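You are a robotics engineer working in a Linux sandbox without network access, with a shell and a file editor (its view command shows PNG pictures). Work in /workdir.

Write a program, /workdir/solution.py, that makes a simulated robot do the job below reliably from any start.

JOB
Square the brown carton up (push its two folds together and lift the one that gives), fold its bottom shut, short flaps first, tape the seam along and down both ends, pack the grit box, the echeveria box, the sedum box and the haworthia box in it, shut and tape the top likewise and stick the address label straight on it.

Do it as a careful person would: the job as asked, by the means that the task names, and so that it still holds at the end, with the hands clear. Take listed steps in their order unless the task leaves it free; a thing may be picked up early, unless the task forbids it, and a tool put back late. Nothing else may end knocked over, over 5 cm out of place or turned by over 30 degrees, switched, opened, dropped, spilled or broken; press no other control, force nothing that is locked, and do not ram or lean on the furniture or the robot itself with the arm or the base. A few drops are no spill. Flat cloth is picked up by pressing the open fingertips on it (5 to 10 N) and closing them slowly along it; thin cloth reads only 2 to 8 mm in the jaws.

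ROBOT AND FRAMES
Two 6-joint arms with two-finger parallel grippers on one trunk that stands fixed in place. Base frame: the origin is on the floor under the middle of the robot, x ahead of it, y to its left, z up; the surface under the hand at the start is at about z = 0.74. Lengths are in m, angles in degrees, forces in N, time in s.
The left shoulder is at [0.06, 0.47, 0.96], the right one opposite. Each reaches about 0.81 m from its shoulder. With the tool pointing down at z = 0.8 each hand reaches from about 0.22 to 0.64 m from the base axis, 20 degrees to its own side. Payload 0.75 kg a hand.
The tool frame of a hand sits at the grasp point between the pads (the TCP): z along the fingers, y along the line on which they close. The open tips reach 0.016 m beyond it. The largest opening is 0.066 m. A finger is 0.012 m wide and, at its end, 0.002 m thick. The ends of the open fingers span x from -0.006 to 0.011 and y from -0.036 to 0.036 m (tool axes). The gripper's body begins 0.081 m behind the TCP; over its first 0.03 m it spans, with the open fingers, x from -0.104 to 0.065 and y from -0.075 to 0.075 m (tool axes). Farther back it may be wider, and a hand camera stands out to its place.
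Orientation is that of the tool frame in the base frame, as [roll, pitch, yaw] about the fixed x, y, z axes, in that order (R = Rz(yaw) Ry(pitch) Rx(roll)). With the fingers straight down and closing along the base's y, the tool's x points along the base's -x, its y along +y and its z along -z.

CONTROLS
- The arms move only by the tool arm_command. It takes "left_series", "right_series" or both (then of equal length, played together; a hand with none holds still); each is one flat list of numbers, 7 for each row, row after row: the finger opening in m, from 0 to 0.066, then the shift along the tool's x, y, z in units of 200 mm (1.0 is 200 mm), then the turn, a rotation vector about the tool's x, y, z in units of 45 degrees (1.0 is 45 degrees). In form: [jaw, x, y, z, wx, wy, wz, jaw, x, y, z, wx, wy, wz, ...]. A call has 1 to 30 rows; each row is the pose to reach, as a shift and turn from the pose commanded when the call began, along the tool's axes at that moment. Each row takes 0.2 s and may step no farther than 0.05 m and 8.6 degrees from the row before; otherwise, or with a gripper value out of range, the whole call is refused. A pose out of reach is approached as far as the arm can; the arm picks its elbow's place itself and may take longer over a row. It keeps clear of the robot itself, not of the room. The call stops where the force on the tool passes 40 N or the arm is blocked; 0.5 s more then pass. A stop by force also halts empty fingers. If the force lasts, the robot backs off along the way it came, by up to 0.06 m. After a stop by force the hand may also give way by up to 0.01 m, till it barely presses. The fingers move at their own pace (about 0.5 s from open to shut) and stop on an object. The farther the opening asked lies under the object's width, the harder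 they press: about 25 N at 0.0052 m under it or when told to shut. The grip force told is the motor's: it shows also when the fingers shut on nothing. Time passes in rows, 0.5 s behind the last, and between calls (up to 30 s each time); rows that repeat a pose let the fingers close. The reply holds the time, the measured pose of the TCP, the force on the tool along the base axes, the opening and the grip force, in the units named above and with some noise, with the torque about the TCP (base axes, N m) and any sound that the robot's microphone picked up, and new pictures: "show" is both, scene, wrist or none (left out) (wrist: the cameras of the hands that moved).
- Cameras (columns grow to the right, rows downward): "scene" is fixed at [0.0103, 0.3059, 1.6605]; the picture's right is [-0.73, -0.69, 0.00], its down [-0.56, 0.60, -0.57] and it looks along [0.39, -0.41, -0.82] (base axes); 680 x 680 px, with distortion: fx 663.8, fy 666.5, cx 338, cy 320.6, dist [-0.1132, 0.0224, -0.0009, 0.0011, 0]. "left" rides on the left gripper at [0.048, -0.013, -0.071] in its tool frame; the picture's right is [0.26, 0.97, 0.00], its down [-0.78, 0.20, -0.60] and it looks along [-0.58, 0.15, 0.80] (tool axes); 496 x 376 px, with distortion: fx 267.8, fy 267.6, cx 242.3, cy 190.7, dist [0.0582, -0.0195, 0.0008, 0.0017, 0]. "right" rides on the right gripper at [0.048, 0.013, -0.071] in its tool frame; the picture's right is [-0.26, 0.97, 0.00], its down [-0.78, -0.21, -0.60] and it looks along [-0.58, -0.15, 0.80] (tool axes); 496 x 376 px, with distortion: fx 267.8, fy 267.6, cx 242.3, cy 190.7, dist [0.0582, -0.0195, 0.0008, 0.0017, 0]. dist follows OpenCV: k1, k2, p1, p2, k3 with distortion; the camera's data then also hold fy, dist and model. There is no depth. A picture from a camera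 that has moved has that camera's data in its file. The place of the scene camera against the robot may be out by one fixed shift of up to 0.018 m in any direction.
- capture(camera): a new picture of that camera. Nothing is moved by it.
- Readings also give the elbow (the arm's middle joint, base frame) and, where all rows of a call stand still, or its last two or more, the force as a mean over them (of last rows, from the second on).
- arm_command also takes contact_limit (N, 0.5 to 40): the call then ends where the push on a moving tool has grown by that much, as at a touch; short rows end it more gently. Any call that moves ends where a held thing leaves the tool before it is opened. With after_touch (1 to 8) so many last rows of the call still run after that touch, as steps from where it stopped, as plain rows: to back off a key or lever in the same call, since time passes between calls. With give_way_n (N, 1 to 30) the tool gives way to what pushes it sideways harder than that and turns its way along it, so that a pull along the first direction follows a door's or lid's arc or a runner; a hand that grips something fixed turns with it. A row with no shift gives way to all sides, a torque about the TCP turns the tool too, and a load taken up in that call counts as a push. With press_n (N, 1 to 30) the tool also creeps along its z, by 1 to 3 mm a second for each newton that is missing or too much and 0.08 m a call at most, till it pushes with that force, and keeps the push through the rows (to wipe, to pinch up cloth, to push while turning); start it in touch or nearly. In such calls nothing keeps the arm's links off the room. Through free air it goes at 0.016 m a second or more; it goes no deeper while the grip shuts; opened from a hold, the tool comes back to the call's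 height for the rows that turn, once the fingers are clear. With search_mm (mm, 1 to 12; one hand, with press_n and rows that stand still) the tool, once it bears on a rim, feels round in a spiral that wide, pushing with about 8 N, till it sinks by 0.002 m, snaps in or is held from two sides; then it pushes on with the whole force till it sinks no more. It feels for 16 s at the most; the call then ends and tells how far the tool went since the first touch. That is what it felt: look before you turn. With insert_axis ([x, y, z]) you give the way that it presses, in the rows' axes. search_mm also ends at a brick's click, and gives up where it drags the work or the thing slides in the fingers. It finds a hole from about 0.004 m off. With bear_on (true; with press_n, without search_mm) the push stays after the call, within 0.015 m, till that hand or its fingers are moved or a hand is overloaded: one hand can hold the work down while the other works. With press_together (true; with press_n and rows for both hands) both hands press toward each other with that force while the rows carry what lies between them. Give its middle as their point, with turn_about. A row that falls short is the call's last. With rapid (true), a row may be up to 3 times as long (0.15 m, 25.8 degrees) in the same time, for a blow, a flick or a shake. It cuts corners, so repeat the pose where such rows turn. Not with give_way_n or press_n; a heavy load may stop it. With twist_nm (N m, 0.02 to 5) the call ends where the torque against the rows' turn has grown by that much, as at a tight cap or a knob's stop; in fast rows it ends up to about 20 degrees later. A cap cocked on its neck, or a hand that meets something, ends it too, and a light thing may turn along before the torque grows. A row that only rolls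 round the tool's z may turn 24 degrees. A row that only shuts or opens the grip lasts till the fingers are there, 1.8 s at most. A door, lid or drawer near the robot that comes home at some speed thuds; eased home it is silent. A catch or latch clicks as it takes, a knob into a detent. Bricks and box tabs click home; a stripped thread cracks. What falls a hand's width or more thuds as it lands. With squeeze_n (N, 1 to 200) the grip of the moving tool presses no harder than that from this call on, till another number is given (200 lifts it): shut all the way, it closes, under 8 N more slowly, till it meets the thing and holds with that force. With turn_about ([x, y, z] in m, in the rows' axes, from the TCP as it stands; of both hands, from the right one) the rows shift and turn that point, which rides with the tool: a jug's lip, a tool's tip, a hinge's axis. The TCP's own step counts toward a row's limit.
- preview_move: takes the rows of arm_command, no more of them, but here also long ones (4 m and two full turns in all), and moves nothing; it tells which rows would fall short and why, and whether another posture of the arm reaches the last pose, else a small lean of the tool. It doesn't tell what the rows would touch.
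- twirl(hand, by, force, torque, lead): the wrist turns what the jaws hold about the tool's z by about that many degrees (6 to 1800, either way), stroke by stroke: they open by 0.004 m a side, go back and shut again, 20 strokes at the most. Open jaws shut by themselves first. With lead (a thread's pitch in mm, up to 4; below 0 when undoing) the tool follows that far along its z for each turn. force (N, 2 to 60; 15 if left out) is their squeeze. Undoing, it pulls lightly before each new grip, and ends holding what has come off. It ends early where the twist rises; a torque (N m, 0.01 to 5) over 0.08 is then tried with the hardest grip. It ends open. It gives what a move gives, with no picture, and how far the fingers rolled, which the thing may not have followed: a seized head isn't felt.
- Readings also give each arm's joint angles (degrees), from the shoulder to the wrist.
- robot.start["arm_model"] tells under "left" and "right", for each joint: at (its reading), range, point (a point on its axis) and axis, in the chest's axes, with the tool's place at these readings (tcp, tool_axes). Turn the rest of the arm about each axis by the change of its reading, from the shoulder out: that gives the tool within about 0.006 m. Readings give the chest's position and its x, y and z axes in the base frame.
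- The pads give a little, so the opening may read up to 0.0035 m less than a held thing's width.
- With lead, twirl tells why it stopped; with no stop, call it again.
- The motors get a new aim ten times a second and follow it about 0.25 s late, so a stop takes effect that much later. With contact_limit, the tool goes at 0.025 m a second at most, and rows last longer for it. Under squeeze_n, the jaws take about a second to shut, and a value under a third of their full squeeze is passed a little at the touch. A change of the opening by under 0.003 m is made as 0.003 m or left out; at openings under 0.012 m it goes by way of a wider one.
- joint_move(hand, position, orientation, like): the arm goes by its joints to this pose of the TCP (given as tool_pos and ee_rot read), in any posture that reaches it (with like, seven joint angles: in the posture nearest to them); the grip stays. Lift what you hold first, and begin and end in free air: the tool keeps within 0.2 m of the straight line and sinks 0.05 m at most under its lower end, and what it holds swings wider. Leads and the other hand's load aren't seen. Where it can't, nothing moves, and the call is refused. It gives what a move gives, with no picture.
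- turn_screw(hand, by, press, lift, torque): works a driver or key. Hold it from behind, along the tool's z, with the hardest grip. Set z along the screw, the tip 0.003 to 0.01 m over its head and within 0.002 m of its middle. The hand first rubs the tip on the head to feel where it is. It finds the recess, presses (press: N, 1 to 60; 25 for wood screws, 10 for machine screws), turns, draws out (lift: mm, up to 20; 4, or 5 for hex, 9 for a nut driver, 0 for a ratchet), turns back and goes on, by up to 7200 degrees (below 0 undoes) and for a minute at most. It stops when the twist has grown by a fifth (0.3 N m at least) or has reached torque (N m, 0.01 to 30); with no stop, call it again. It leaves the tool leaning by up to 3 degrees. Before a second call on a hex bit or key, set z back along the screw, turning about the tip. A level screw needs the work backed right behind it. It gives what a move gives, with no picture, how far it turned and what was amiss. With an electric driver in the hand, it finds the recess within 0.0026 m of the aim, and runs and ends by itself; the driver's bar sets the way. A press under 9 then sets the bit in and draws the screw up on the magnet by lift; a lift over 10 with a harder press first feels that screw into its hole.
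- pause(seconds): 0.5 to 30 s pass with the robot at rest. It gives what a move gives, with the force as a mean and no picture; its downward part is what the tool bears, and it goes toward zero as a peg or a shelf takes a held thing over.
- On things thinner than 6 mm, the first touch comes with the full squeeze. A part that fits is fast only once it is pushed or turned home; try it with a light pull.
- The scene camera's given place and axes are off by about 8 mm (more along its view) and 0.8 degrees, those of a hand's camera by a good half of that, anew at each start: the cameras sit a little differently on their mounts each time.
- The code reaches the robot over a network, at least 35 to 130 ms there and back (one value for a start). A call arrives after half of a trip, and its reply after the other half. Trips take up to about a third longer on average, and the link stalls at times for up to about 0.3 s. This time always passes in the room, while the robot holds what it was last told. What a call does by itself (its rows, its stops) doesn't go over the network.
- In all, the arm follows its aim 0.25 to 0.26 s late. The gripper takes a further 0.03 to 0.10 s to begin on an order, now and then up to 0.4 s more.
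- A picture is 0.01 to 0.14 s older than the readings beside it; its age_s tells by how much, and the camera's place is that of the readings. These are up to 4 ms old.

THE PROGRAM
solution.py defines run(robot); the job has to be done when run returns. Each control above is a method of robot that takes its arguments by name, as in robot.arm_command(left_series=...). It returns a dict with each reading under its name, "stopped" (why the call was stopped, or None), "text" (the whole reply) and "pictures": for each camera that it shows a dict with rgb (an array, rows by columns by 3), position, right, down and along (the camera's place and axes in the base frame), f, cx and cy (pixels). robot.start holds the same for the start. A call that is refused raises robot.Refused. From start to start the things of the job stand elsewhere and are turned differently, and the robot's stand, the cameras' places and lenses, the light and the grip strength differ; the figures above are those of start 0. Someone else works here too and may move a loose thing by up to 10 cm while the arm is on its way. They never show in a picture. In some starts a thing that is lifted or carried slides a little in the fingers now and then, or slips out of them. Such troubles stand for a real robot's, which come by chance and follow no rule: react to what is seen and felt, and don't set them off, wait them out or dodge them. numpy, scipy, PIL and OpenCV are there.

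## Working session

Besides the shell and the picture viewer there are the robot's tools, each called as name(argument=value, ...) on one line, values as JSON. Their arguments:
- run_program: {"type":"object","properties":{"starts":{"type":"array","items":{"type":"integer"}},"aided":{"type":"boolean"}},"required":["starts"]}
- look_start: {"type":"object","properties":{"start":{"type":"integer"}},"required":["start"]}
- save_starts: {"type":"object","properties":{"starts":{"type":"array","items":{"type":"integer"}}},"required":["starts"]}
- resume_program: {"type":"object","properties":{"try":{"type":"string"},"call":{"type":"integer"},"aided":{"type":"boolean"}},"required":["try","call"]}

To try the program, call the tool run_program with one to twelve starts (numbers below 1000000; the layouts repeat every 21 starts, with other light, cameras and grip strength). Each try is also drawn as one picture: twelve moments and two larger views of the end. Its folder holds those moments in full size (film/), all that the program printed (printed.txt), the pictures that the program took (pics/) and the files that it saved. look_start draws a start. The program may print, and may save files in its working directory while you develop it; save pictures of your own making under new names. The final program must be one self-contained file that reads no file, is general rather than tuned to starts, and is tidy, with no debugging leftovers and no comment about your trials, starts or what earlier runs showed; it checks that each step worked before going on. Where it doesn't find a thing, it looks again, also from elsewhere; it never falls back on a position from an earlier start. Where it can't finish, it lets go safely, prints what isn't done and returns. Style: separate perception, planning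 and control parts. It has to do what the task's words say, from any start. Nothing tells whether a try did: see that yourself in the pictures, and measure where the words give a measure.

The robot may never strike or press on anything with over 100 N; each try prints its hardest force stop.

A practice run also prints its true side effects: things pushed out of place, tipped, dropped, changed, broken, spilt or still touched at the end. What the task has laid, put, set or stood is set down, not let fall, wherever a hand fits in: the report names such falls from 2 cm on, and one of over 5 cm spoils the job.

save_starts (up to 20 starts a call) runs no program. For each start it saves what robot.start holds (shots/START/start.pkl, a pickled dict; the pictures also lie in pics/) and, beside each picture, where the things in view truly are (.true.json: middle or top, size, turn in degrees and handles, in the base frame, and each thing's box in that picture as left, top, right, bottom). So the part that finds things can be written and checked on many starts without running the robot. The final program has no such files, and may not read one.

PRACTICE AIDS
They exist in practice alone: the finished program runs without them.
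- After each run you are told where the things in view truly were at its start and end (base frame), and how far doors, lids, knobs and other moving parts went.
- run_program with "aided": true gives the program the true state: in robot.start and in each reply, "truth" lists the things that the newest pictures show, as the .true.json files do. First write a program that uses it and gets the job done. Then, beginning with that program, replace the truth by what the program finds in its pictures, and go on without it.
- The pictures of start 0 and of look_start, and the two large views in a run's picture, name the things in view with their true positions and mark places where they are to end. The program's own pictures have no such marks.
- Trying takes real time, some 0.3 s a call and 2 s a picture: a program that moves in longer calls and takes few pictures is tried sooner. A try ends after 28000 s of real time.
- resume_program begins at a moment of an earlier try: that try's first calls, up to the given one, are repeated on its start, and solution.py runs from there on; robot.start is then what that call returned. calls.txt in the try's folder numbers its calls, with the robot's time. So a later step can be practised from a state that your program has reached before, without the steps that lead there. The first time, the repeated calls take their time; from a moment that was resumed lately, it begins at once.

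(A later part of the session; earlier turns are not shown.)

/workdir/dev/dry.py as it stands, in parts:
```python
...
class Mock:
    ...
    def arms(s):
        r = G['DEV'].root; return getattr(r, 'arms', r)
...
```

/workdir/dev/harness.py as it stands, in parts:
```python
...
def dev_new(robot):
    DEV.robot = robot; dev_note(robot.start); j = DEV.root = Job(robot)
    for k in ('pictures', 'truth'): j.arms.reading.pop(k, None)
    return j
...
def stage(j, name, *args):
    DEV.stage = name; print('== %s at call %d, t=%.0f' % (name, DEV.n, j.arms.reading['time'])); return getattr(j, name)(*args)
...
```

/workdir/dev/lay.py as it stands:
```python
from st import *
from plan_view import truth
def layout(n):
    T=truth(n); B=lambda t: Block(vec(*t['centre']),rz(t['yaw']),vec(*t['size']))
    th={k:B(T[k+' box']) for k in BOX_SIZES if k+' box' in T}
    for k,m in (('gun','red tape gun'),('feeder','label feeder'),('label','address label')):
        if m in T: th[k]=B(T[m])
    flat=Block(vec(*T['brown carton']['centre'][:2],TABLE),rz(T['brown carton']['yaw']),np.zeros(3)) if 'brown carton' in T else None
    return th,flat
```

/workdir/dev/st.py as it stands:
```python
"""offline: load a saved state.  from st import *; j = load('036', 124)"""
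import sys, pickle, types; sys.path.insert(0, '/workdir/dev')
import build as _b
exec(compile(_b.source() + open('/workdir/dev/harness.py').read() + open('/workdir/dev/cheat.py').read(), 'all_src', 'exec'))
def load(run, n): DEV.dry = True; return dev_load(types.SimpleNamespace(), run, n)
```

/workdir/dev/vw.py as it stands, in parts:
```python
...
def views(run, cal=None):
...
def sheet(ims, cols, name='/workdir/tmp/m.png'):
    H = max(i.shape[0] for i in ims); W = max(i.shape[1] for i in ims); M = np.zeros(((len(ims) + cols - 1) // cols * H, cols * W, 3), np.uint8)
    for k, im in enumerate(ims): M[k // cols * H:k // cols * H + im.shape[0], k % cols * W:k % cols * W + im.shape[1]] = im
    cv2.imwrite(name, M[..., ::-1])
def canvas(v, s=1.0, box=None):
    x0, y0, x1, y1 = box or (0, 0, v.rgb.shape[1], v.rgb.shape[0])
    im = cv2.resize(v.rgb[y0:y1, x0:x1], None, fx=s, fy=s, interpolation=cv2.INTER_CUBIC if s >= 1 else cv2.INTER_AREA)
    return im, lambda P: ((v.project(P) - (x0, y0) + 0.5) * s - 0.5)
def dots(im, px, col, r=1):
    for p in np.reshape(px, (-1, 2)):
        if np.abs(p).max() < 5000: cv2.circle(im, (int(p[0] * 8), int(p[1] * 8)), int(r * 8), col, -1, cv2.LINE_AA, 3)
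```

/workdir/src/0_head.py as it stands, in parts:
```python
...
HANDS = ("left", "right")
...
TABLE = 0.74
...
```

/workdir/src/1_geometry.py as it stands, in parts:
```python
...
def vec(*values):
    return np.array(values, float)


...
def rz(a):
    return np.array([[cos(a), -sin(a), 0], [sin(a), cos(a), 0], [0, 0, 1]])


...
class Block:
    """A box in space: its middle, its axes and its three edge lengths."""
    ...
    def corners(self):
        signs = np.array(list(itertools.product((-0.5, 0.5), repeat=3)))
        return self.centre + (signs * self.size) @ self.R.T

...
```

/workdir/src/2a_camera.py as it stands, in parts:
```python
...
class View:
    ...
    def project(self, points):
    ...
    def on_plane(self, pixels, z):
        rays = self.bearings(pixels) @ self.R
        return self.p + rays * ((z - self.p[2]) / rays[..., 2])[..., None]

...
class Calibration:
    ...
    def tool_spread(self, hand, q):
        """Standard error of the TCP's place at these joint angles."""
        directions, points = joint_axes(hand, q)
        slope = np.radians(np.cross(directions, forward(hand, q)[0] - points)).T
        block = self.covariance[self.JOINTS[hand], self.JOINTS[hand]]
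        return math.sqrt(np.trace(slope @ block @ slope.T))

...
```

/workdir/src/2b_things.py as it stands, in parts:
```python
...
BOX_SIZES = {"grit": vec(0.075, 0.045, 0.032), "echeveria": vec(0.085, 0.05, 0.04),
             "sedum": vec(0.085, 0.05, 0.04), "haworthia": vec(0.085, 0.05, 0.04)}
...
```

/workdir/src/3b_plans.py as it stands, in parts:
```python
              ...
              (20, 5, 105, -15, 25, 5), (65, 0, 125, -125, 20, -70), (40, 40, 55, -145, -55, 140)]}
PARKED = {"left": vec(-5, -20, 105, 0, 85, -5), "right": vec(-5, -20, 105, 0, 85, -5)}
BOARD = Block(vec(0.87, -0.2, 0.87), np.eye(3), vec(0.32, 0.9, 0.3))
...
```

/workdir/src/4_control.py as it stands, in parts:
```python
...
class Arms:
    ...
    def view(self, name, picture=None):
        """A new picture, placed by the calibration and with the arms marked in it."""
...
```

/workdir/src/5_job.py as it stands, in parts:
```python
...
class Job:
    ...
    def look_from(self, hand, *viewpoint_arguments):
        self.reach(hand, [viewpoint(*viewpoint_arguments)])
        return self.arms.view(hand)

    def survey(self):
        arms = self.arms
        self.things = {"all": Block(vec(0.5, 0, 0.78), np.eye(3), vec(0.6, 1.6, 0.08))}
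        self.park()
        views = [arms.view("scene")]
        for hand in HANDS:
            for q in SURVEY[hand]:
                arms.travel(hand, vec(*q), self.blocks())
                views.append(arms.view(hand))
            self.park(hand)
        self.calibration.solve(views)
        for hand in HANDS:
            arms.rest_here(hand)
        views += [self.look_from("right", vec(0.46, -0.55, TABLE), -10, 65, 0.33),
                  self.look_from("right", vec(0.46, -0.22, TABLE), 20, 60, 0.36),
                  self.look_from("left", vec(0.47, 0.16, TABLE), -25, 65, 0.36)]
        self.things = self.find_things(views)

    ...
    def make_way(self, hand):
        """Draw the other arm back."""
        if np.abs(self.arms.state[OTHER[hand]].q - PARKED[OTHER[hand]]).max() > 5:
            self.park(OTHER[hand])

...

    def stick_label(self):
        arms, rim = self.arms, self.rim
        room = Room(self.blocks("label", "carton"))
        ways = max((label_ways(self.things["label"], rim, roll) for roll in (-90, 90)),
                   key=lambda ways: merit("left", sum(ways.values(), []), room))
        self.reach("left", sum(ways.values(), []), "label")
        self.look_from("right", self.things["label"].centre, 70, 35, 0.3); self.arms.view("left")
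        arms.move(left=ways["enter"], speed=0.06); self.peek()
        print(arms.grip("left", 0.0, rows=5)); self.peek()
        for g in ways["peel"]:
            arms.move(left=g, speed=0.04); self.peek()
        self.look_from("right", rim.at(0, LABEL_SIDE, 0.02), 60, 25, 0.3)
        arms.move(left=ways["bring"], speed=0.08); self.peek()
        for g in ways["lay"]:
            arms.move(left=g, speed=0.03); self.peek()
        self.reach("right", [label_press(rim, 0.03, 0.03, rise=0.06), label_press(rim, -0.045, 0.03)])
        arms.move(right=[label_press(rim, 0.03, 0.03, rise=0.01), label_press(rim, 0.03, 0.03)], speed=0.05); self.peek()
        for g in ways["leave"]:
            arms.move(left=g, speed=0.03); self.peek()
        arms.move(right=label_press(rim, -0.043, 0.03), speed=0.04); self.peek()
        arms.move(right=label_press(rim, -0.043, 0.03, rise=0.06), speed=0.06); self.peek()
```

View /workdir/tmp/m.png

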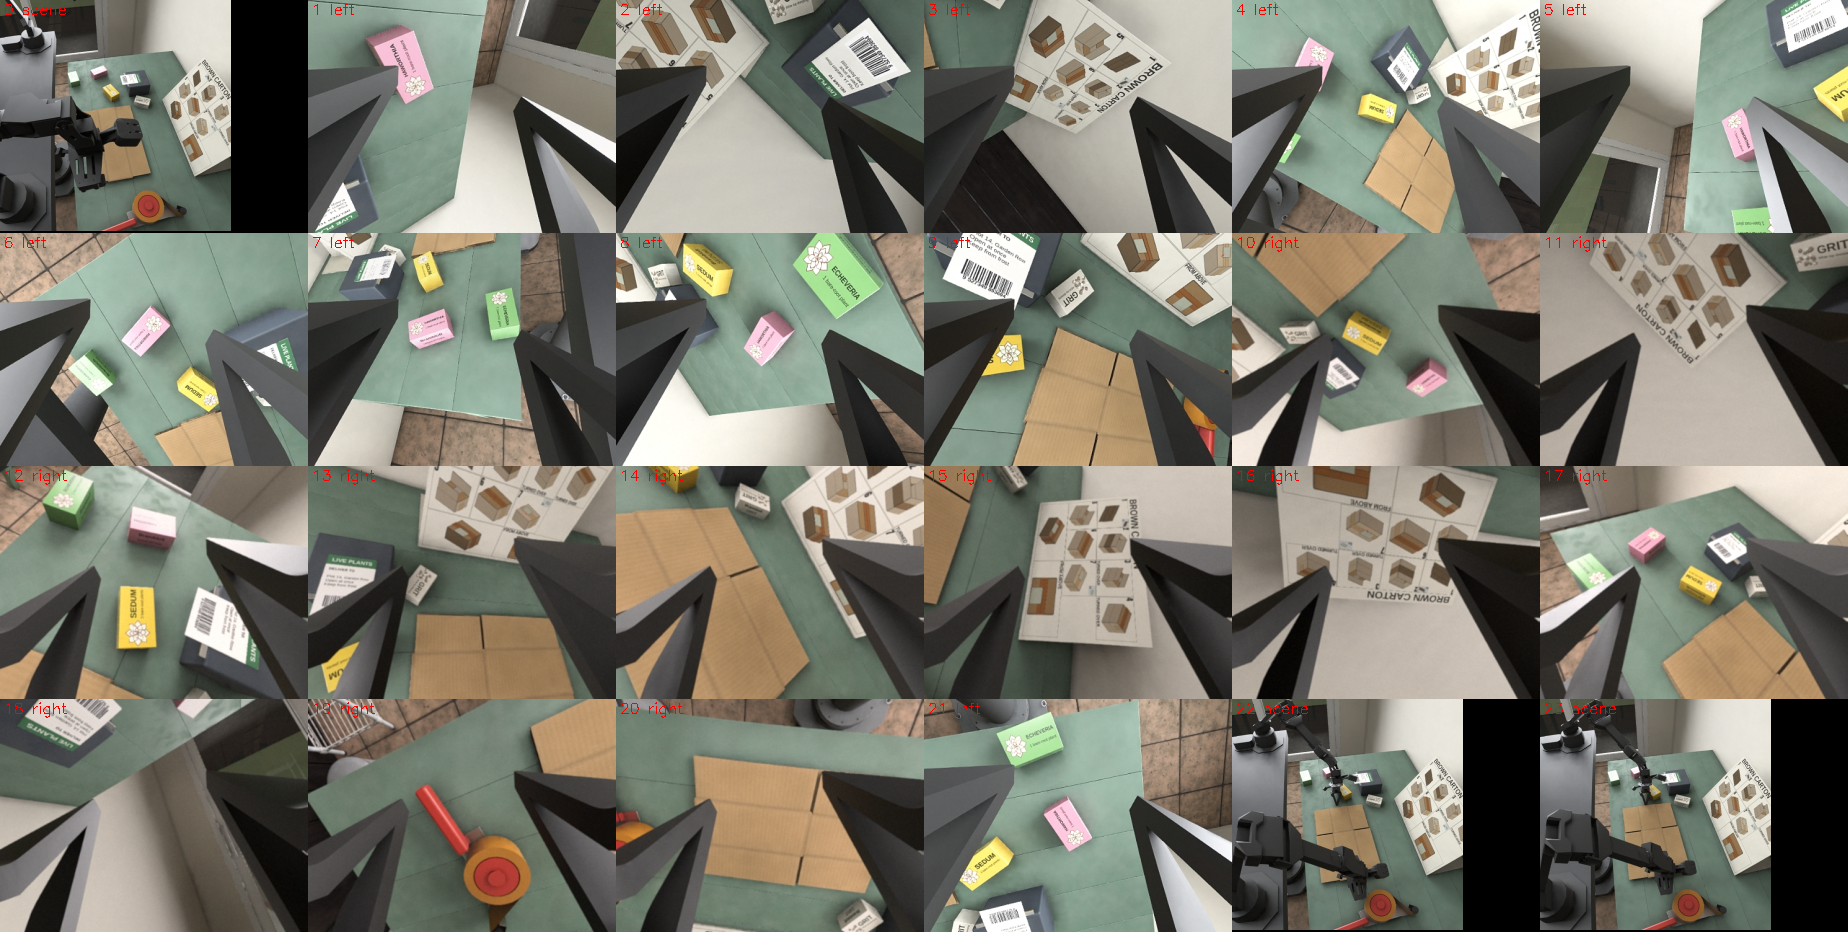

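```bash
cd /workdir; python3 - <<'E'
s=open('src/5_job.py').read()
a=s.index('        views += [self.look_from("right", vec(0.46, -0.55'); b=s.index('        self.things = self.find_things(views)')
s=s[:a]+'''        for hand, x, y, *angles in OVERVIEWS:
            self.make_way(hand)
            views.append(self.look_from(hand, vec(x, y, TABLE), *angles))
        views.append(arms.view("scene"))
'''+s[b:]
open('src/5_job.py','w').write(s)
s=open('src/3b_plans.py').read()
s=s.replace('''PARKED = {''','''OVERVIEWS = [("right", 0.46, -0.22, 20, 60, 0.38), ("right", 0.5, -0.48, 45, 55, 0.36),
             ("right", 0.46, -0.55, -10, 65, 0.35), ("left", 0.46, -0.1, -45, 50, 0.42),
             ("left", 0.5, 0.14, -25, 65, 0.36), ("left", 0.38, 0.28, -15, 70, 0.36)]
PARKED = {''',1)
open('src/3b_plans.py','w').write(s)
E
cat > tmp/e.py <<'E'
def trial(robot):
    j = dev_new(robot); Job.find_things = lambda s, v: {}
    stage(j, 'survey'); print(j.calibration.x.round(3), len(j.calibration.landmarks), [round(1000 * j.calibration.tool_spread(h, PARKED[h]), 1) for h in HANDS])
E
./go
```

```text
== survey at call 0, t=0
[0. 0. 0. 0. 0. 0. 0. 0. 0. 0. 0. 0. 0. 0. 0. 0. 0. 0. 0. 0. 0. 0. 0. 0. 0. 0. 0. 0. 0. 0.] 0 [15.8, 15.8]
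end at call 100 real 0 s
dry run ok, calls up to 100
```

run_program(starts=[0,3,5,8,19,20], aided=true)

```text
start 0: the program ran to its end; ended at 106 s after 98 calls; force stops 0; side effects: none; picture: runs/051_start0/film.png
truly, at the start (base frame, m): brown carton middle [0.417, -0.146, 0.742], turned -58.0 degrees; grit box middle [0.447, 0.252, 0.756], turned 59.0 degrees; brown carton inside top [0.381, -0.168, 0.818], turned -58.0 degrees; echeveria box middle [0.401, 0.087, 0.76], turned -27.0 degrees; sedum box middle [0.332, 0.283, 0.76], turned 104.0 degrees; haworthia box middle [0.531, 0.116, 0.76], turned -84.0 degrees; address label middle [0.637, 0.081, 0.815], turned -108.0 degrees; brown carton left bottom flap middle [0.328, -0.159, 0.748], turned to 0.0 degrees (shut 90.0, open 0.0); brown carton front bottom flap middle [0.344, -0.191, 0.742], turned to 0.0 degrees (shut 90.0, open 0.0); brown carton left wall middle [0.399, -0.116, 0.748], turned to 2.0 degrees (shut 90.0, open 0.0); brown carton left top flap middle [0.469, -0.072, 0.748], turned to 0.0 degrees (shut 90.0, open 0.0); brown carton front top flap middle [0.491, -0.1, 0.742], turned to 0.0 degrees (shut 90.0, open 0.0); brown carton back bottom flap middle [0.422, -0.318, 0.751], turned to 0.0 degrees (shut 90.0, open 0.0); brown carton back wall middle [0.496, -0.273, 0.751], turned to 178.0 degrees (shut 90.0, open 0.0); brown carton back top flap middle [0.569, -0.228, 0.751], turned to 0.0 degrees (shut 90.0, open 0.0); label feeder middle [0.668, 0.07, 0.777], turned -108.0 degrees
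truly, at the end (base frame, m): brown carton middle [0.417, -0.146, 0.742], turned -58.0 degrees; grit box middle [0.447, 0.252, 0.756], turned 59.0 degrees; brown carton inside top [0.381, -0.168, 0.818], turned -58.0 degrees; echeveria box middle [0.401, 0.087, 0.76], turned -27.0 degrees; sedum box middle [0.332, 0.283, 0.76], turned 104.0 degrees; haworthia box middle [0.531, 0.116, 0.76], turned -84.0 degrees; address label middle [0.637, 0.081, 0.815], turned -108.0 degrees; red tape gun middle [0.527, -0.518, 0.769], turned 22.0 degrees; brown carton back bottom flap middle [0.422, -0.318, 0.751], turned to 0.0 degrees (shut 90.0, open 0.0); brown carton back wall middle [0.496, -0.273, 0.751], turned to 178.0 degrees (shut 90.0, open 0.0)
truly, parts that move: brown carton left bottom flap turns from 90 (shut) to 0 (open) degrees: 0 at the start, 0 to 0 on the way, 0 at the end; brown carton front bottom flap turns from 90 (shut) to 0 (open) degrees: 0 at the start, 0 to 0 on the way, 0 at the end; brown carton left wall turns from 90 (shut) to 0 (open) degrees: 2 at the start, 2 to 2 on the way, 2 at the end; brown carton left top flap turns from 90 (shut) to 0 (open) degrees: 0 at the start, 0 to 0 on the way, 0 at the end; brown carton front top flap turns from 90 (shut) to 0 (open) degrees: 0 at the start, 0 to 0 on the way, 0 at the end; brown carton back bottom flap turns from 90 (shut) to 0 (open) degrees: 0 at the start, 0 to 0 on the way, 0 at the end; brown carton back wall turns from 90 (shut) to 0 (open) degrees: 178 at the start, 178 to 178 on the way, 178 at the end; brown carton back top flap turns from 90 (shut) to 0 (open) degrees: 0 at the start, 0 to 0 on the way, 0 at the end
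== survey at call 0, t=0
[-1.196  0.017  0.124  3.049  1.285  1.237 -0.001  0.     0.002 -0.371  0.278 -0.002  0.823  0.183  0.034 -1.975  0.633 -1.834 -0.006 -0.003  0.003 -0.241 -0.153 -0.011
 -0.015 -0.004  0.002  0.753 -0.1    0.521] 270 [0.3, 0.3]
end at call 98 real 76 s

start 3: the program ran to its end; ended at 107 s after 99 calls; force stops 0; side effects: none; picture: runs/051_start3/film.png
truly, at the start (base frame, m): brown carton middle [0.447, -0.096, 0.742], turned -65.0 degrees; grit box middle [0.429, 0.358, 0.756], turned 17.0 degrees; brown carton inside top [0.409, -0.114, 0.818], turned -65.0 degrees; echeveria box middle [0.357, 0.162, 0.76], turned -179.0 degrees; sedum box middle [0.387, 0.26, 0.76], turned -179.0 degrees; haworthia box middle [0.491, 0.144, 0.76], turned -26.0 degrees; address label middle [0.607, 0.055, 0.815], turned -91.0 degrees; brown carton left bottom flap middle [0.357, -0.099, 0.748], turned to 0.0 degrees (shut 90.0, open 0.0); brown carton left wall middle [0.432, -0.064, 0.748], turned to 2.0 degrees (shut 90.0, open 0.0); brown carton front bottom flap middle [0.369, -0.133, 0.742], turned to 0.0 degrees (shut 90.0, open 0.0); brown carton left top flap middle [0.506, -0.029, 0.748], turned to 0.0 degrees (shut 90.0, open 0.0); brown carton front top flap middle [0.525, -0.059, 0.742], turned to 0.0 degrees (shut 90.0, open 0.0); brown carton back bottom flap middle [0.433, -0.268, 0.751], turned to 0.0 degrees (shut 90.0, open 0.0); brown carton back wall middle [0.511, -0.231, 0.751], turned to 178.0 degrees (shut 90.0, open 0.0); brown carton back top flap middle [0.589, -0.194, 0.751], turned to 0.0 degrees (shut 90.0, open 0.0); label feeder middle [0.64, 0.055, 0.777], turned -91.0 degrees
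truly, at the end (base frame, m): brown carton middle [0.447, -0.096, 0.742], turned -65.0 degrees; grit box middle [0.429, 0.358, 0.756], turned 17.0 degrees; brown carton inside top [0.409, -0.114, 0.818], turned -65.0 degrees; echeveria box middle [0.357, 0.162, 0.76], turned -179.0 degrees; sedum box middle [0.387, 0.26, 0.76], turned -179.0 degrees; haworthia box middle [0.491, 0.144, 0.76], turned -26.0 degrees; address label middle [0.607, 0.055, 0.815], turned -91.0 degrees; red tape gun middle [0.502, -0.48, 0.769], turned 35.0 degrees; brown carton back bottom flap middle [0.433, -0.268, 0.751], turned to 0.0 degrees (shut 90.0, open 0.0)
truly, parts that move: brown carton left bottom flap turns from 90 (shut) to 0 (open) degrees: 0 at the start, 0 to 0 on the way, 0 at the end; brown carton left wall turns from 90 (shut) to 0 (open) degrees: 2 at the start, 2 to 2 on the way, 2 at the end; brown carton front bottom flap turns from 90 (shut) to 0 (open) degrees: 0 at the start, 0 to 0 on the way, 0 at the end; brown carton left top flap turns from 90 (shut) to 0 (open) degrees: 0 at the start, 0 to 0 on the way, 0 at the end; brown carton front top flap turns from 90 (shut) to 0 (open) degrees: 0 at the start, 0 to 0 on the way, 0 at the end; brown carton back bottom flap turns from 90 (shut) to 0 (open) degrees: 0 at the start, 0 to 0 on the way, 0 at the end; brown carton back wall turns from 90 (shut) to 0 (open) degrees: 178 at the start, 178 to 178 on the way, 178 at the end; brown carton back top flap turns from 90 (shut) to 0 (open) degrees: 0 at the start, 0 to 0 on the way, 0 at the end
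== survey at call 0, t=0
[-0.315 -0.004 -0.17   0.136  2.189 -0.447  0.01  -0.001 -0.007 -0.211 -0.054  0.003  0.16  -0.032 -0.277  0.468  0.806 -1.597  0.001 -0.002  0.    -0.14  -0.422 -0.007
 -0.01   0.004 -0.019  0.607  0.105  0.185] 283 [0.4, 0.3]
end at call 99 real 79 s

start 5: the program ran to its end; ended at 107 s after 100 calls; force stops 0; side effects: none; picture: runs/051_start5/film.png
truly, at the start (base frame, m): grit box middle [0.529, 0.253, 0.756], turned 47.0 degrees; brown carton inside top [0.438, -0.105, 0.818], turned -90.0 degrees; echeveria box middle [0.355, 0.061, 0.76], turned -24.0 degrees; sedum box middle [0.396, 0.205, 0.76], turned 85.0 degrees; haworthia box middle [0.532, 0.089, 0.76], turned 101.0 degrees; address label middle [0.628, 0.12, 0.815], turned -90.0 degrees; brown carton left bottom flap middle [0.398, -0.07, 0.748], turned to 0.0 degrees (shut 90.0, open 0.0); brown carton front bottom flap middle [0.394, -0.105, 0.742], turned to 0.0 degrees (shut 90.0, open 0.0); label feeder middle [0.661, 0.12, 0.777], turned -90.0 degrees; brown carton left wall middle [0.48, -0.07, 0.748], turned to 2.0 degrees (shut 90.0, open 0.0); brown carton back bottom flap middle [0.394, -0.255, 0.751], turned to 0.0 degrees (shut 90.0, open 0.0); brown carton right bottom flap middle [0.397, -0.29, 0.744], turned to -0.0 degrees (shut 90.0, open 0.0); brown carton back wall middle [0.48, -0.255, 0.751], turned to 178.0 degrees (shut 90.0, open 0.0); brown carton left top flap middle [0.562, -0.07, 0.748], turned to 0.0 degrees (shut 90.0, open 0.0); brown carton front top flap middle [0.566, -0.105, 0.742], turned to 0.0 degrees (shut 90.0, open 0.0); brown carton right wall middle [0.48, -0.29, 0.744], turned to 2.0 degrees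 (shut 90.0, open 0.0)
truly, at the end (base frame, m): grit box middle [0.529, 0.253, 0.756], turned 47.0 degrees; brown carton inside top [0.438, -0.105, 0.818], turned -90.0 degrees; echeveria box middle [0.355, 0.061, 0.76], turned -24.0 degrees; sedum box middle [0.396, 0.205, 0.76], turned 85.0 degrees; haworthia box middle [0.532, 0.089, 0.76], turned 101.0 degrees; address label middle [0.628, 0.12, 0.815], turned -90.0 degrees; red tape gun middle [0.519, -0.506, 0.769], turned 10.0 degrees; brown carton back bottom flap middle [0.394, -0.255, 0.751], turned to 0.0 degrees (shut 90.0, open 0.0); brown carton right wall middle [0.48, -0.29, 0.744], turned to 2.0 degrees (shut 90.0, open 0.0); brown carton back wall middle [0.48, -0.255, 0.751], turned to 178.0 degrees (shut 90.0, open 0.0)
truly, parts that move: brown carton left bottom flap turns from 90 (shut) to 0 (open) degrees: 0 at the start, 0 to 0 on the way, 0 at the end; brown carton front bottom flap turns from 90 (shut) to 0 (open) degrees: 0 at the start, 0 to 0 on the way, 0 at the end; brown carton left wall turns from 90 (shut) to 0 (open) degrees: 2 at the start, 2 to 2 on the way, 2 at the end; brown carton back bottom flap turns from 90 (shut) to 0 (open) degrees: 0 at the start, 0 to 0 on the way, 0 at the end; brown carton right bottom flap turns from 90 (shut) to 0 (open) degrees: -0 at the start, -0 to -0 on the way, -0 at the end; brown carton back wall turns from 90 (shut) to 0 (open) degrees: 178 at the start, 178 to 178 on the way, 178 at the end; brown carton left top flap turns from 90 (shut) to 0 (open) degrees: 0 at the start, 0 to 0 on the way, 0 at the end; brown carton front top flap turns from 90 (shut) to 0 (open) degrees: 0 at the start, 0 to 0 on the way, 0 at the end
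== survey at call 0, t=0
[-2.481  0.067 -0.654  6.745  2.189  0.777 -0.002 -0.004  0.002 -0.271  0.111  0.012  1.005  0.064 -0.17  -3.369  0.827 -1.714 -0.001  0.002  0.002 -0.029  0.049 -0.022
 -0.007 -0.005  0.002  0.021 -0.33   0.495] 231 [0.4, 0.3]
end at call 100 real 74 s

start 8: the program ran to its end; ended at 113 s after 99 calls; force stops 0; side effects: none; picture: runs/051_start8/film.png
truly, at the start (base frame, m): brown carton middle [0.48, -0.105, 0.742], turned -90.0 degrees; grit box middle [0.548, 0.219, 0.756], turned 83.0 degrees; brown carton inside top [0.438, -0.105, 0.818], turned -90.0 degrees; echeveria box middle [0.349, 0.087, 0.76], turned -48.0 degrees; sedum box middle [0.379, 0.201, 0.76], turned -173.0 degrees; haworthia box middle [0.478, 0.089, 0.76], turned -103.0 degrees; address label middle [0.628, 0.12, 0.815], turned -90.0 degrees; brown carton left bottom flap middle [0.398, -0.07, 0.748], turned to 0.0 degrees (shut 90.0, open 0.0); brown carton front bottom flap middle [0.394, -0.105, 0.742], turned to 0.0 degrees (shut 90.0, open 0.0); brown carton back bottom flap middle [0.394, -0.255, 0.751], turned to 0.0 degrees (shut 90.0, open 0.0); brown carton left wall middle [0.48, -0.07, 0.748], turned to 2.0 degrees (shut 90.0, open 0.0); brown carton right bottom flap middle [0.397, -0.29, 0.744], turned to -0.0 degrees (shut 90.0, open 0.0); brown carton back wall middle [0.48, -0.255, 0.751], turned to 178.0 degrees (shut 90.0, open 0.0); brown carton right wall middle [0.48, -0.29, 0.744], turned to 2.0 degrees (shut 90.0, open 0.0); brown carton left top flap middle [0.562, -0.07, 0.748], turned to 0.0 degrees (shut 90.0, open 0.0); brown carton front top flap middle [0.566, -0.105, 0.742], turned to 0.0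 degrees (shut 90.0, open 0.0)
truly, at the end (base frame, m): grit box middle [0.548, 0.219, 0.756], turned 83.0 degrees; echeveria box middle [0.349, 0.087, 0.76], turned -48.0 degrees; sedum box middle [0.379, 0.201, 0.76], turned -173.0 degrees; haworthia box middle [0.478, 0.089, 0.76], turned -103.0 degrees; address label middle [0.628, 0.12, 0.815], turned -90.0 degrees; red tape gun middle [0.519, -0.506, 0.769], turned 10.0 degrees; brown carton right bottom flap middle [0.397, -0.29, 0.744], turned to -0.0 degrees (shut 90.0, open 0.0); brown carton back bottom flap middle [0.394, -0.255, 0.751], turned to 0.0 degrees (shut 90.0, open 0.0); brown carton right wall middle [0.48, -0.29, 0.744], turned to 2.0 degrees (shut 90.0, open 0.0); brown carton back wall middle [0.48, -0.255, 0.751], turned to 178.0 degrees (shut 90.0, open 0.0)
truly, parts that move: brown carton left bottom flap turns from 90 (shut) to 0 (open) degrees: 0 at the start, 0 to 0 on the way, 0 at the end; brown carton front bottom flap turns from 90 (shut) to 0 (open) degrees: 0 at the start, 0 to 0 on the way, 0 at the end; brown carton back bottom flap turns from 90 (shut) to 0 (open) degrees: 0 at the start, 0 to 0 on the way, 0 at the end; brown carton left wall turns from 90 (shut) to 0 (open) degrees: 2 at the start, 2 to 2 on the way, 2 at the end; brown carton right bottom flap turns from 90 (shut) to 0 (open) degrees: -0 at the start, -0 to -0 on the way, -0 at the end; brown carton back wall turns from 90 (shut) to 0 (open) degrees: 178 at the start, 178 to 178 on the way, 178 at the end; brown carton right wall turns from 90 (shut) to 0 (open) degrees: 2 at the start, 2 to 2 on the way, 2 at the end; brown carton left top flap turns from 90 (shut) to 0 (open) degrees: 0 at the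 start, 0 to 0 on the way, 0 at the end
== survey at call 0, t=0
[-0.157 -0.15   0.342 -0.429  0.087 -1.028  0.006 -0.     0.002 -0.404  0.504  0.002  0.598  0.255 -0.33  -0.88  -0.907 -2.99   0.003 -0.001  0.    -0.985 -0.505 -0.017
  0.006  0.005 -0.007 -0.18   0.588 -0.142] 213 [0.4, 0.3]
end at call 99 real 78 s

start 19: the program ran to its end; ended at 110 s after 99 calls; force stops 0; side effects: none; picture: runs/051_start19/film.png
truly, at the start (base frame, m): brown carton middle [0.48, -0.155, 0.742], turned -90.0 degrees; grit box middle [0.416, 0.211, 0.756], turned -53.0 degrees; brown carton inside top [0.438, -0.155, 0.818], turned -90.0 degrees; echeveria box middle [0.547, 0.202, 0.76], turned -17.0 degrees; sedum box middle [0.357, 0.067, 0.76], turned -28.0 degrees; haworthia box middle [0.499, 0.05, 0.76], turned 24.0 degrees; address label middle [0.628, 0.07, 0.815], turned -90.0 degrees; brown carton front bottom flap middle [0.394, -0.155, 0.742], turned to 0.0 degrees (shut 90.0, open 0.0); brown carton left bottom flap middle [0.398, -0.12, 0.748], turned to 0.0 degrees (shut 90.0, open 0.0); brown carton back bottom flap middle [0.394, -0.305, 0.751], turned to 0.0 degrees (shut 90.0, open 0.0); brown carton left wall middle [0.48, -0.12, 0.748], turned to 2.0 degrees (shut 90.0, open 0.0); brown carton back wall middle [0.48, -0.305, 0.751], turned to 178.0 degrees (shut 90.0, open 0.0); brown carton right bottom flap middle [0.397, -0.34, 0.744], turned to -0.0 degrees (shut 90.0, open 0.0); brown carton right wall middle [0.48, -0.34, 0.744], turned to 2.0 degrees (shut 90.0, open 0.0); brown carton left top flap middle [0.562, -0.12, 0.748], turned to 0.0 degrees (shut 90.0, open 0.0); brown carton front top flap middle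 [0.566, -0.155, 0.742], turned to 0.0 degrees (shut 90.0, open 0.0)
truly, at the end (base frame, m): grit box middle [0.416, 0.211, 0.756], turned -53.0 degrees; brown carton inside top [0.438, -0.155, 0.818], turned -90.0 degrees; echeveria box middle [0.547, 0.202, 0.76], turned -17.0 degrees; sedum box middle [0.357, 0.067, 0.76], turned -28.0 degrees; haworthia box middle [0.499, 0.05, 0.76], turned 24.0 degrees; address label middle [0.628, 0.07, 0.815], turned -90.0 degrees; red tape gun middle [0.519, -0.556, 0.769], turned 10.0 degrees; brown carton right bottom flap middle [0.397, -0.34, 0.744], turned to -0.0 degrees (shut 90.0, open 0.0); brown carton back bottom flap middle [0.394, -0.305, 0.751], turned to 0.0 degrees (shut 90.0, open 0.0); brown carton right wall middle [0.48, -0.34, 0.744], turned to 2.0 degrees (shut 90.0, open 0.0); brown carton back wall middle [0.48, -0.305, 0.751], turned to 178.0 degrees (shut 90.0, open 0.0); brown carton right top flap middle [0.562, -0.34, 0.744], turned to -0.0 degrees (shut 90.0, open 0.0); brown carton back top flap middle [0.566, -0.305, 0.751], turned to 0.0 degrees (shut 90.0, open 0.0)
truly, parts that move: brown carton front bottom flap turns from 90 (shut) to 0 (open) degrees: 0 at the start, 0 to 0 on the way, 0 at the end; brown carton left bottom flap turns from 90 (shut) to 0 (open) degrees: 0 at the start, 0 to 0 on the way, 0 at the end; brown carton back bottom flap turns from 90 (shut) to 0 (open) degrees: 0 at the start, 0 to 0 on the way, 0 at the end; brown carton left wall turns from 90 (shut) to 0 (open) degrees: 2 at the start, 2 to 2 on the way, 2 at the end; brown carton back wall turns from 90 (shut) to 0 (open) degrees: 178 at the start, 178 to 178 on the way, 178 at the end; brown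 carton right bottom flap turns from 90 (shut) to 0 (open) degrees: -0 at the start, -0 to -0 on the way, -0 at the end; brown carton right wall turns from 90 (shut) to 0 (open) degrees: 2 at the start, 2 to 2 on the way, 2 at the end; brown carton left top flap turns from 90 (shut) to 0 (open) degrees: 0 at the start, 0 to 0 on the way, 0 at the end
== survey at call 0, t=0
[ 0.461  0.128 -0.005 -1.504  0.506 -4.124  0.001  0.001 -0.007 -0.234  0.029  0.025 -0.196 -0.042  0.137  0.759  0.403  0.452  0.     0.002  0.003 -0.311 -0.033 -0.004
 -0.005 -0.01  -0.008 -0.104  0.48   0.545] 249 [0.3, 0.3]
end at call 99 real 81 s

start 20: the program ran to its end; ended at 109 s after 98 calls; force stops 0; side effects: none; picture: runs/051_start20/film.png
truly, at the start (base frame, m): brown carton middle [0.466, -0.144, 0.742], turned -99.0 degrees; grit box middle [0.532, 0.084, 0.756], turned -17.0 degrees; brown carton inside top [0.425, -0.137, 0.818], turned -99.0 degrees; echeveria box middle [0.348, 0.098, 0.76], turned -79.0 degrees; sedum box middle [0.541, 0.26, 0.76], turned -112.0 degrees; haworthia box middle [0.361, 0.239, 0.76], turned 69.0 degrees; address label middle [0.628, 0.12, 0.815], turned -90.0 degrees; brown carton left bottom flap middle [0.391, -0.096, 0.748], turned to 0.0 degrees (shut 90.0, open 0.0); brown carton front bottom flap middle [0.381, -0.13, 0.742], turned to 0.0 degrees (shut 90.0, open 0.0); brown carton back bottom flap middle [0.357, -0.278, 0.751], turned to 0.0 degrees (shut 90.0, open 0.0); brown carton left wall middle [0.472, -0.109, 0.748], turned to 2.0 degrees (shut 90.0, open 0.0); brown carton right bottom flap middle [0.355, -0.313, 0.744], turned to -0.0 degrees (shut 90.0, open 0.0); brown carton back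 wall middle [0.442, -0.292, 0.751], turned to 178.0 degrees (shut 90.0, open 0.0); brown carton right wall middle [0.437, -0.326, 0.744], turned to 2.0 degrees (shut 90.0, open 0.0); brown carton left top flap middle [0.553, -0.122, 0.748], turned to 0.0 degrees (shut 90.0, open 0.0); brown carton front top flap middle [0.552, -0.157, 0.742], turned to 0.0 degrees (shut 90.0, open 0.0)
truly, at the end (base frame, m): grit box middle [0.532, 0.084, 0.756], turned -17.0 degrees; brown carton inside top [0.425, -0.137, 0.818], turned -99.0 degrees; echeveria box middle [0.348, 0.098, 0.76], turned -79.0 degrees; sedum box middle [0.541, 0.26, 0.76], turned -112.0 degrees; haworthia box middle [0.361, 0.239, 0.76], turned 69.0 degrees; address label middle [0.628, 0.12, 0.815], turned -90.0 degrees; red tape gun middle [0.519, -0.506, 0.769], turned 10.0 degrees; brown carton right bottom flap middle [0.355, -0.313, 0.744], turned to -0.0 degrees (shut 90.0, open 0.0); brown carton right wall middle [0.437, -0.326, 0.744], turned to 2.0 degrees (shut 90.0, open 0.0); brown carton back bottom flap middle [0.357, -0.278, 0.751], turned to 0.0 degrees (shut 90.0, open 0.0); brown carton back wall middle [0.442, -0.292, 0.751], turned to 178.0 degrees (shut 90.0, open 0.0); brown carton right top flap middle [0.518, -0.339, 0.744], turned to -0.0 degrees (shut 90.0, open 0.0); brown carton back top flap middle [0.528, -0.305, 0.751], turned to 0.0 degrees (shut 90.0, open 0.0)
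truly, parts that move: brown carton left bottom flap turns from 90 (shut) to 0 (open) degrees: 0 at the start, 0 to 0 on the way, 0 at the end; brown carton front bottom flap turns from 90 (shut) to 0 (open) degrees: 0 at the start, 0 to 0 on the way, 0 at the end; brown carton back bottom flap turns from 90 (shut) to 0 (open) degrees: 0 at the start, 0 to 0 on the way, 0 at the end; brown carton left wall turns from 90 (shut) to 0 (open) degrees: 2 at the start, 2 to 2 on the way, 2 at the end; brown carton right bottom flap turns from 90 (shut) to 0 (open) degrees: -0 at the start, -0 to -0 on the way, -0 at the end; brown carton back wall turns from 90 (shut) to 0 (open) degrees: 178 at the start, 178 to 178 on the way, 178 at the end; brown carton right wall turns from 90 (shut) to 0 (open) degrees: 2 at the start, 2 to 2 on the way, 2 at the end; brown carton left top flap turns from 90 (shut) to 0 (open) degrees: 0 at the start, 0 to 0 on the way, 0 at the end
== survey at call 0, t=0
[-0.321 -0.158 -0.091  2.347 -2.093  3.087 -0.007 -0.004  0.002 -0.047  0.452  0.002 -1.023 -0.144 -0.086  1.257  0.285 -0.333  0.009  0.002 -0.008 -0.141 -0.569  0.004
 -0.018 -0.001 -0.004 -1.236 -0.649 -1.078] 254 [0.3, 0.3]
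end at call 98 real 79 s
```

```bash
ls /workdir/runs | tail -7
```

```text
050_start13
051_start0
051_start19
051_start20
051_start3
051_start5
051_start8
```

```bash
cd /workdir; cat > tmp/a.py <<'E'
from vw import *
ims=[]
for s in (0,3,5,8,19,20):
    V=views('051_start%d'%s)
    for v in V[19:25]:
        im,_=canvas(v,0.62); cv2.putText(im,'%d %s'%(s,v.name),(3,14),0,.5,(255,0,0),1); ims.append(im)
sheet(ims,6)
E
./py tmp/a.py
```

```text
(no output)
```

View /workdir/tmp/m.png

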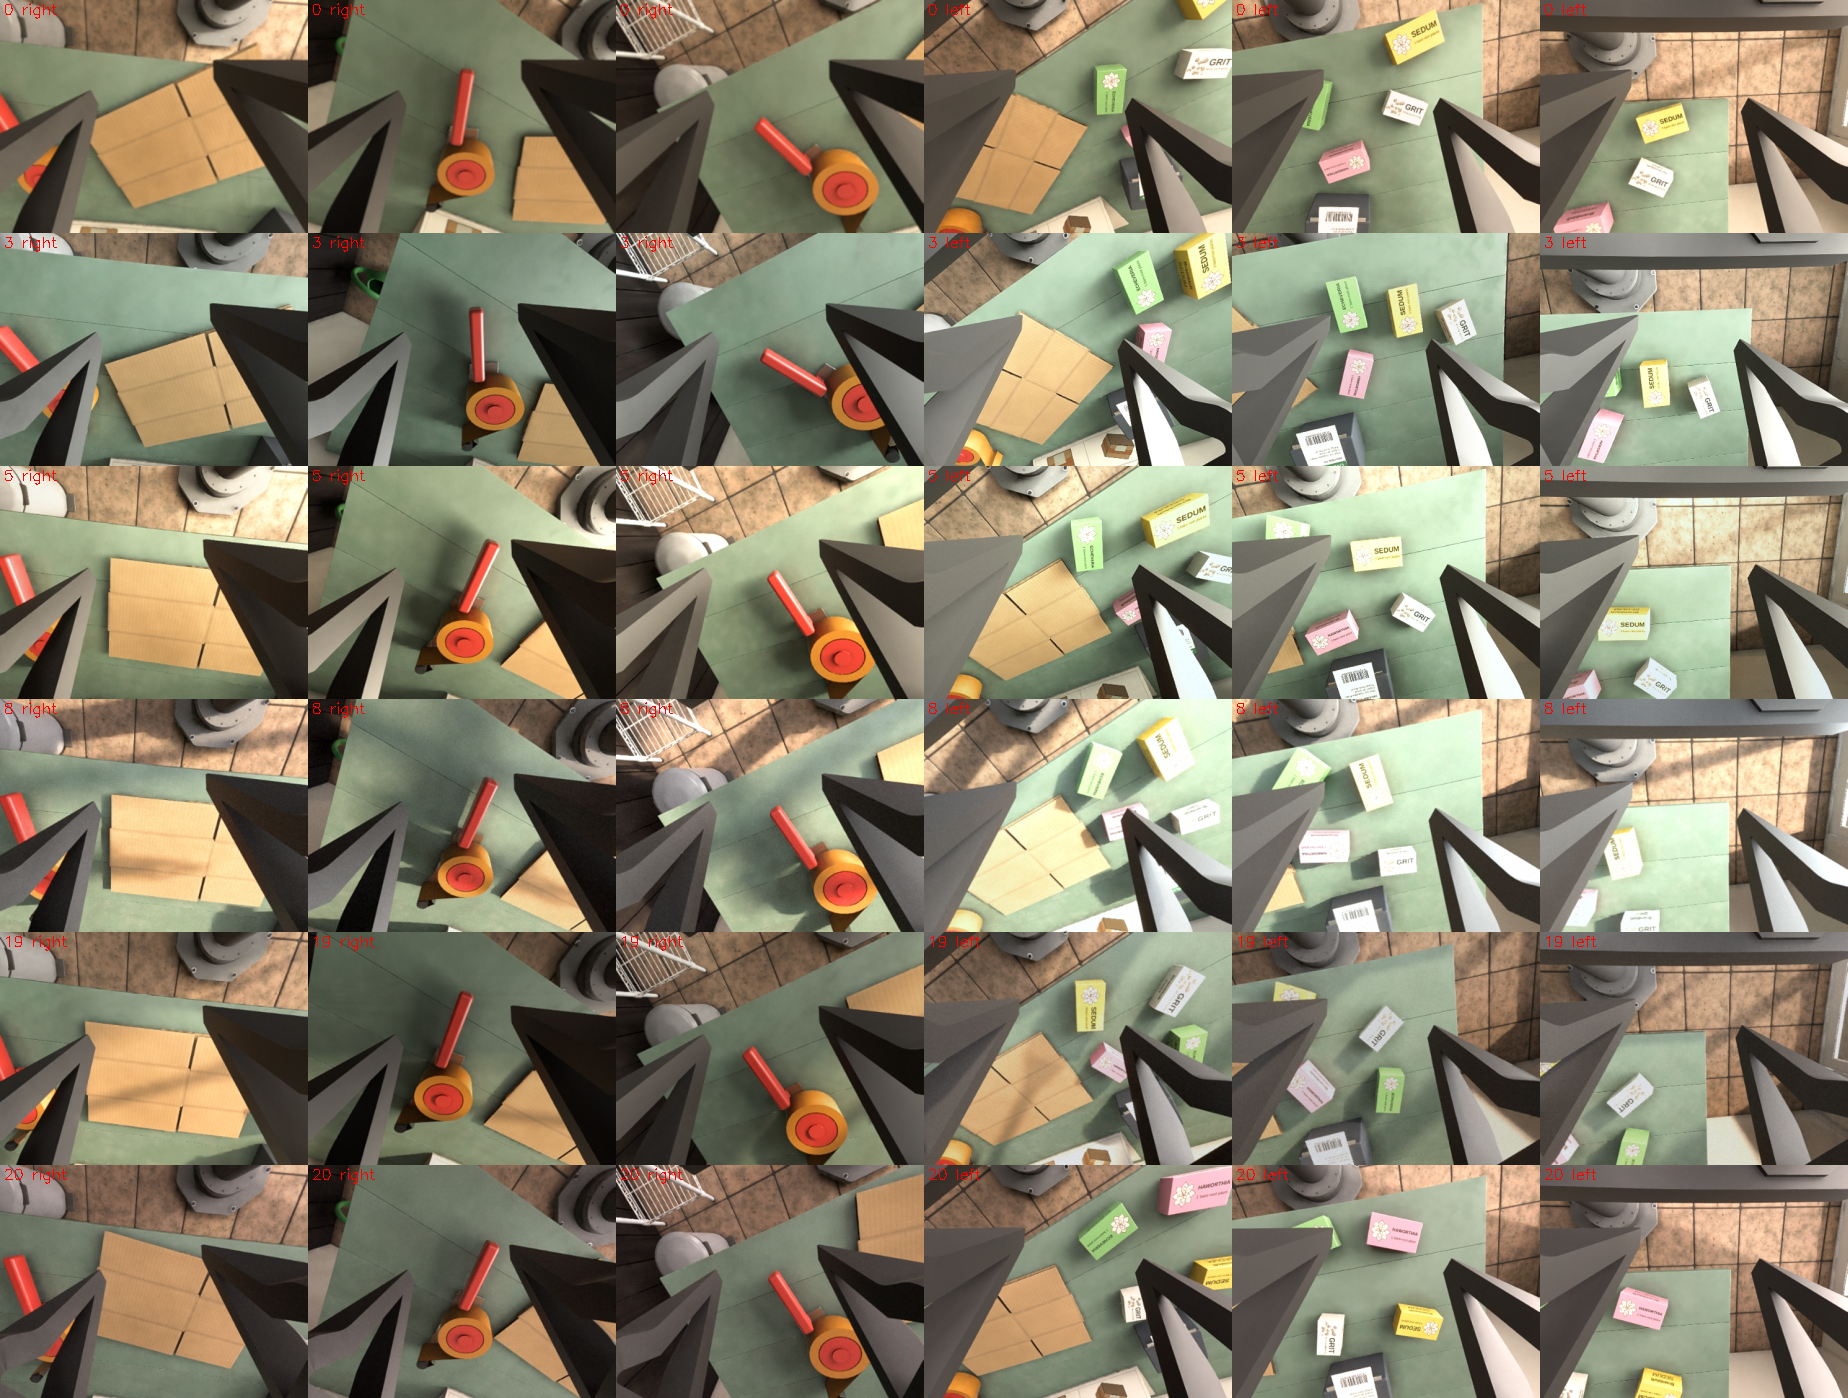

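```bash
cd /workdir; cat > tmp/a.py <<'E'
from vw import *
ims=[]
for run in ('036','037','043','048','049','050'):
    for v in views(run):
        if v.name!='scene' and v.meta['stage'] not in ('survey','stick_label'):
            im,_=canvas(v,0.62); cv2.putText(im,'%s/%d %s %s'%(run,v.meta['n'],v.name[0],v.meta['stage']),(3,14),0,.5,(255,0,0),1); ims.append(im)
print(len(ims)); sheet(ims[:24],6)
E
./py tmp/a.py
```

```text
15
```

View /workdir/tmp/m.png

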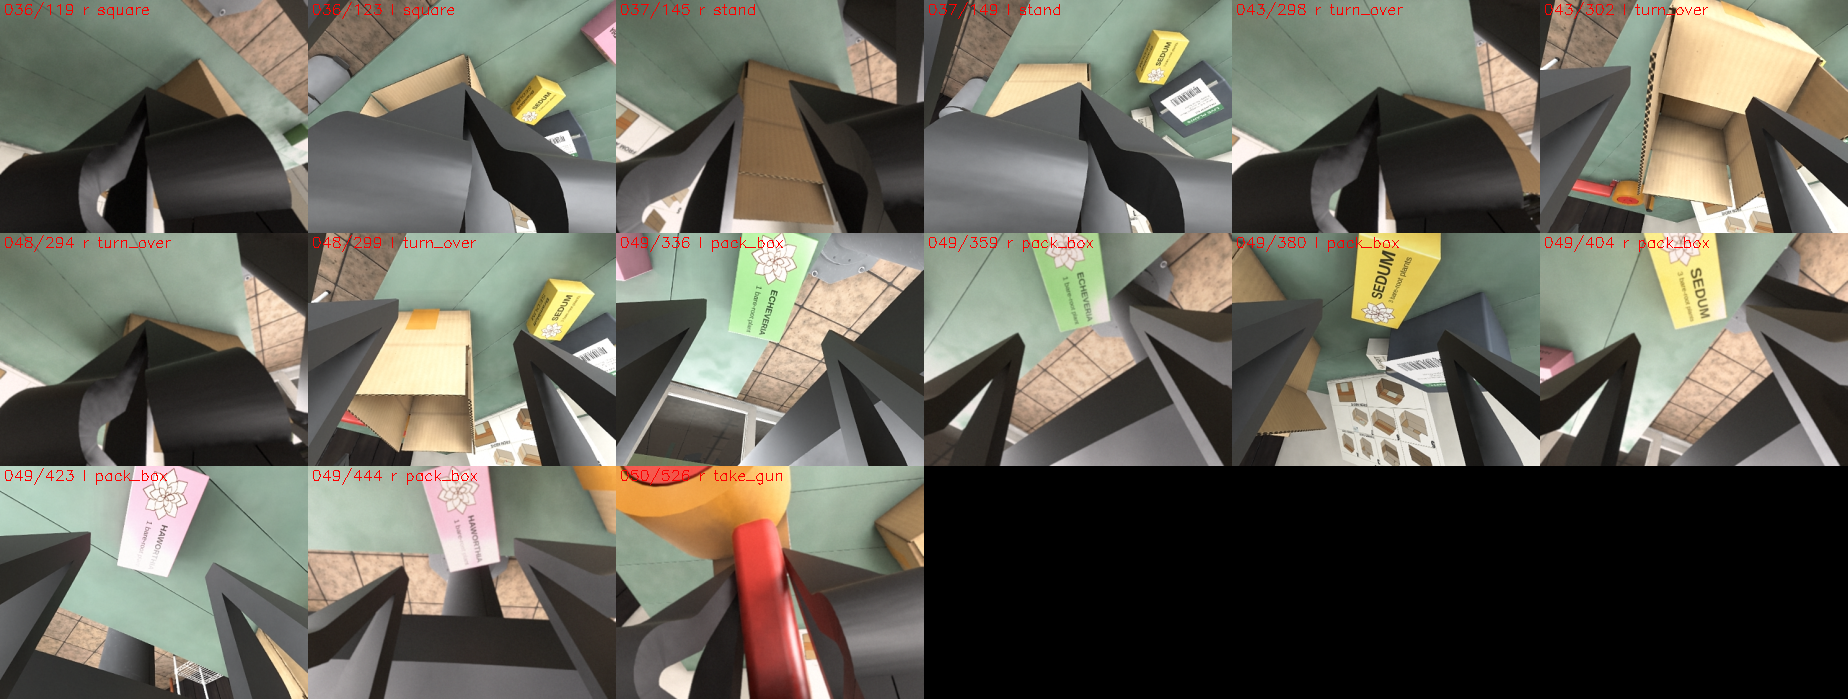

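```bash
cd /workdir; cat > dev/data.py <<'E'
"""survey data set with truth"""
from vw import *
from lay import layout
RUNS={0:'051_start0',3:'051_start3',5:'051_start5',8:'051_start8',19:'051_start19',20:'051_start20',13:'036'}
def survey_views(s):
    f='/workdir/tmp/cache_%s.pkl'%s
    return [v for v in views(RUNS[s]) if v.meta['stage']=='survey']
def true_things(T):
    B=lambda t: Block(vec(*t['centre']),rz(t['yaw']),vec(*t['size']))
    th={k:B(T[k+' box']) for k in BOX_SIZES if k+' box' in T}
    for k,m in (('gun','red tape gun'),('feeder','label feeder'),('label','address label')):
        if m in T: th[k]=B(T[m])
    if 'inside' in T:
        i=T['inside']; R=rz(i['yaw']); c=vec(*i['top'][:2],TABLE)+R@vec(0,0.042,0)
        th['flat']=Block(c+R@vec(0.075,0,0.005),R,vec(.37,.246,.01))
    return th
def mask_of(v,b,grow=0):
    m=np.zeros(v.free.shape,np.uint8); C=replace(b,size=np.maximum(b.size+2*grow*vec(1,1,0),1e-4)).corners()
    if ((C-v.p)@v.R[2]).min()>0.03 and np.abs(v.project(C)).max()<1500: cv2.fillConvexPoly(m,cv2.convexHull(v.project(C).astype(np.int32)),1)
    return m>0
E
cat > tmp/a.py <<'E'
from data import *
ims=[]
for s in RUNS:
    V=survey_views(s); th=true_things(V[-1].meta['truth'])
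    for cam in ('left','right'):
        im=np.full((260,260,3),255,np.uint8)
        for k in range(-2,3): cv2.line(im,(int(110+k*50),0),(int(110+k*50),260),(220,220,220)); cv2.line(im,(0,int(70-k*50)),(260,int(70-k*50)),(220,220,220))
        for v in V:
            if v.name!=cam: continue
            L=np.log(cv2.GaussianBlur(v.rgb,(0,0),1).astype(np.float32)+12); a,b=L[...,0]-L[...,1],L[...,2]-L[...,1]
            G={k:mask_of(v,x,.01) for k,x in th.items()}
            M={k:mask_of(v,x,-.006)&~np.any([g for kk,g in G.items() if kk!=k and kk!='flat' and (kk,k)!=('feeder','label')],0) for k,x in th.items() if k not in('gun',)}
            yy,xx=np.mgrid[:v.rgb.shape[0],:v.rgb.shape[1]]; P=v.on_plane(np.stack([xx,yy],-1),TABLE); down=((P-v.p)@v.R[2]>0)
            M['table']=down&(P[...,0]>.34)&(P[...,0]<.66)&(P[...,1]>-.6)&(P[...,1]<.3)&~np.any(list(G.values()),0)
            col=dict(table=(0,120,120),flat=(170,100,30),grit=(120,120,120),echeveria=(0,220,0),sedum=(230,220,0),haworthia=(255,80,200),feeder=(0,0,120),label=(0,0,0))
            for k,m in M.items():
                if k=='label': continue
                i=np.flatnonzero(m&v.free)
                if len(i)>50:
                    i=np.random.choice(i,60); dots(im,np.c_[110+a.ravel()[i]*200,70-b.ravel()[i]*200],col[k],.7)
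        cv2.putText(im,'%d %s'%(s,cam),(3,250),0,.5,(255,0,0),1); ims.append(im)
sheet(ims,7)
E
./py tmp/a.py
```

```text
(no output)
```

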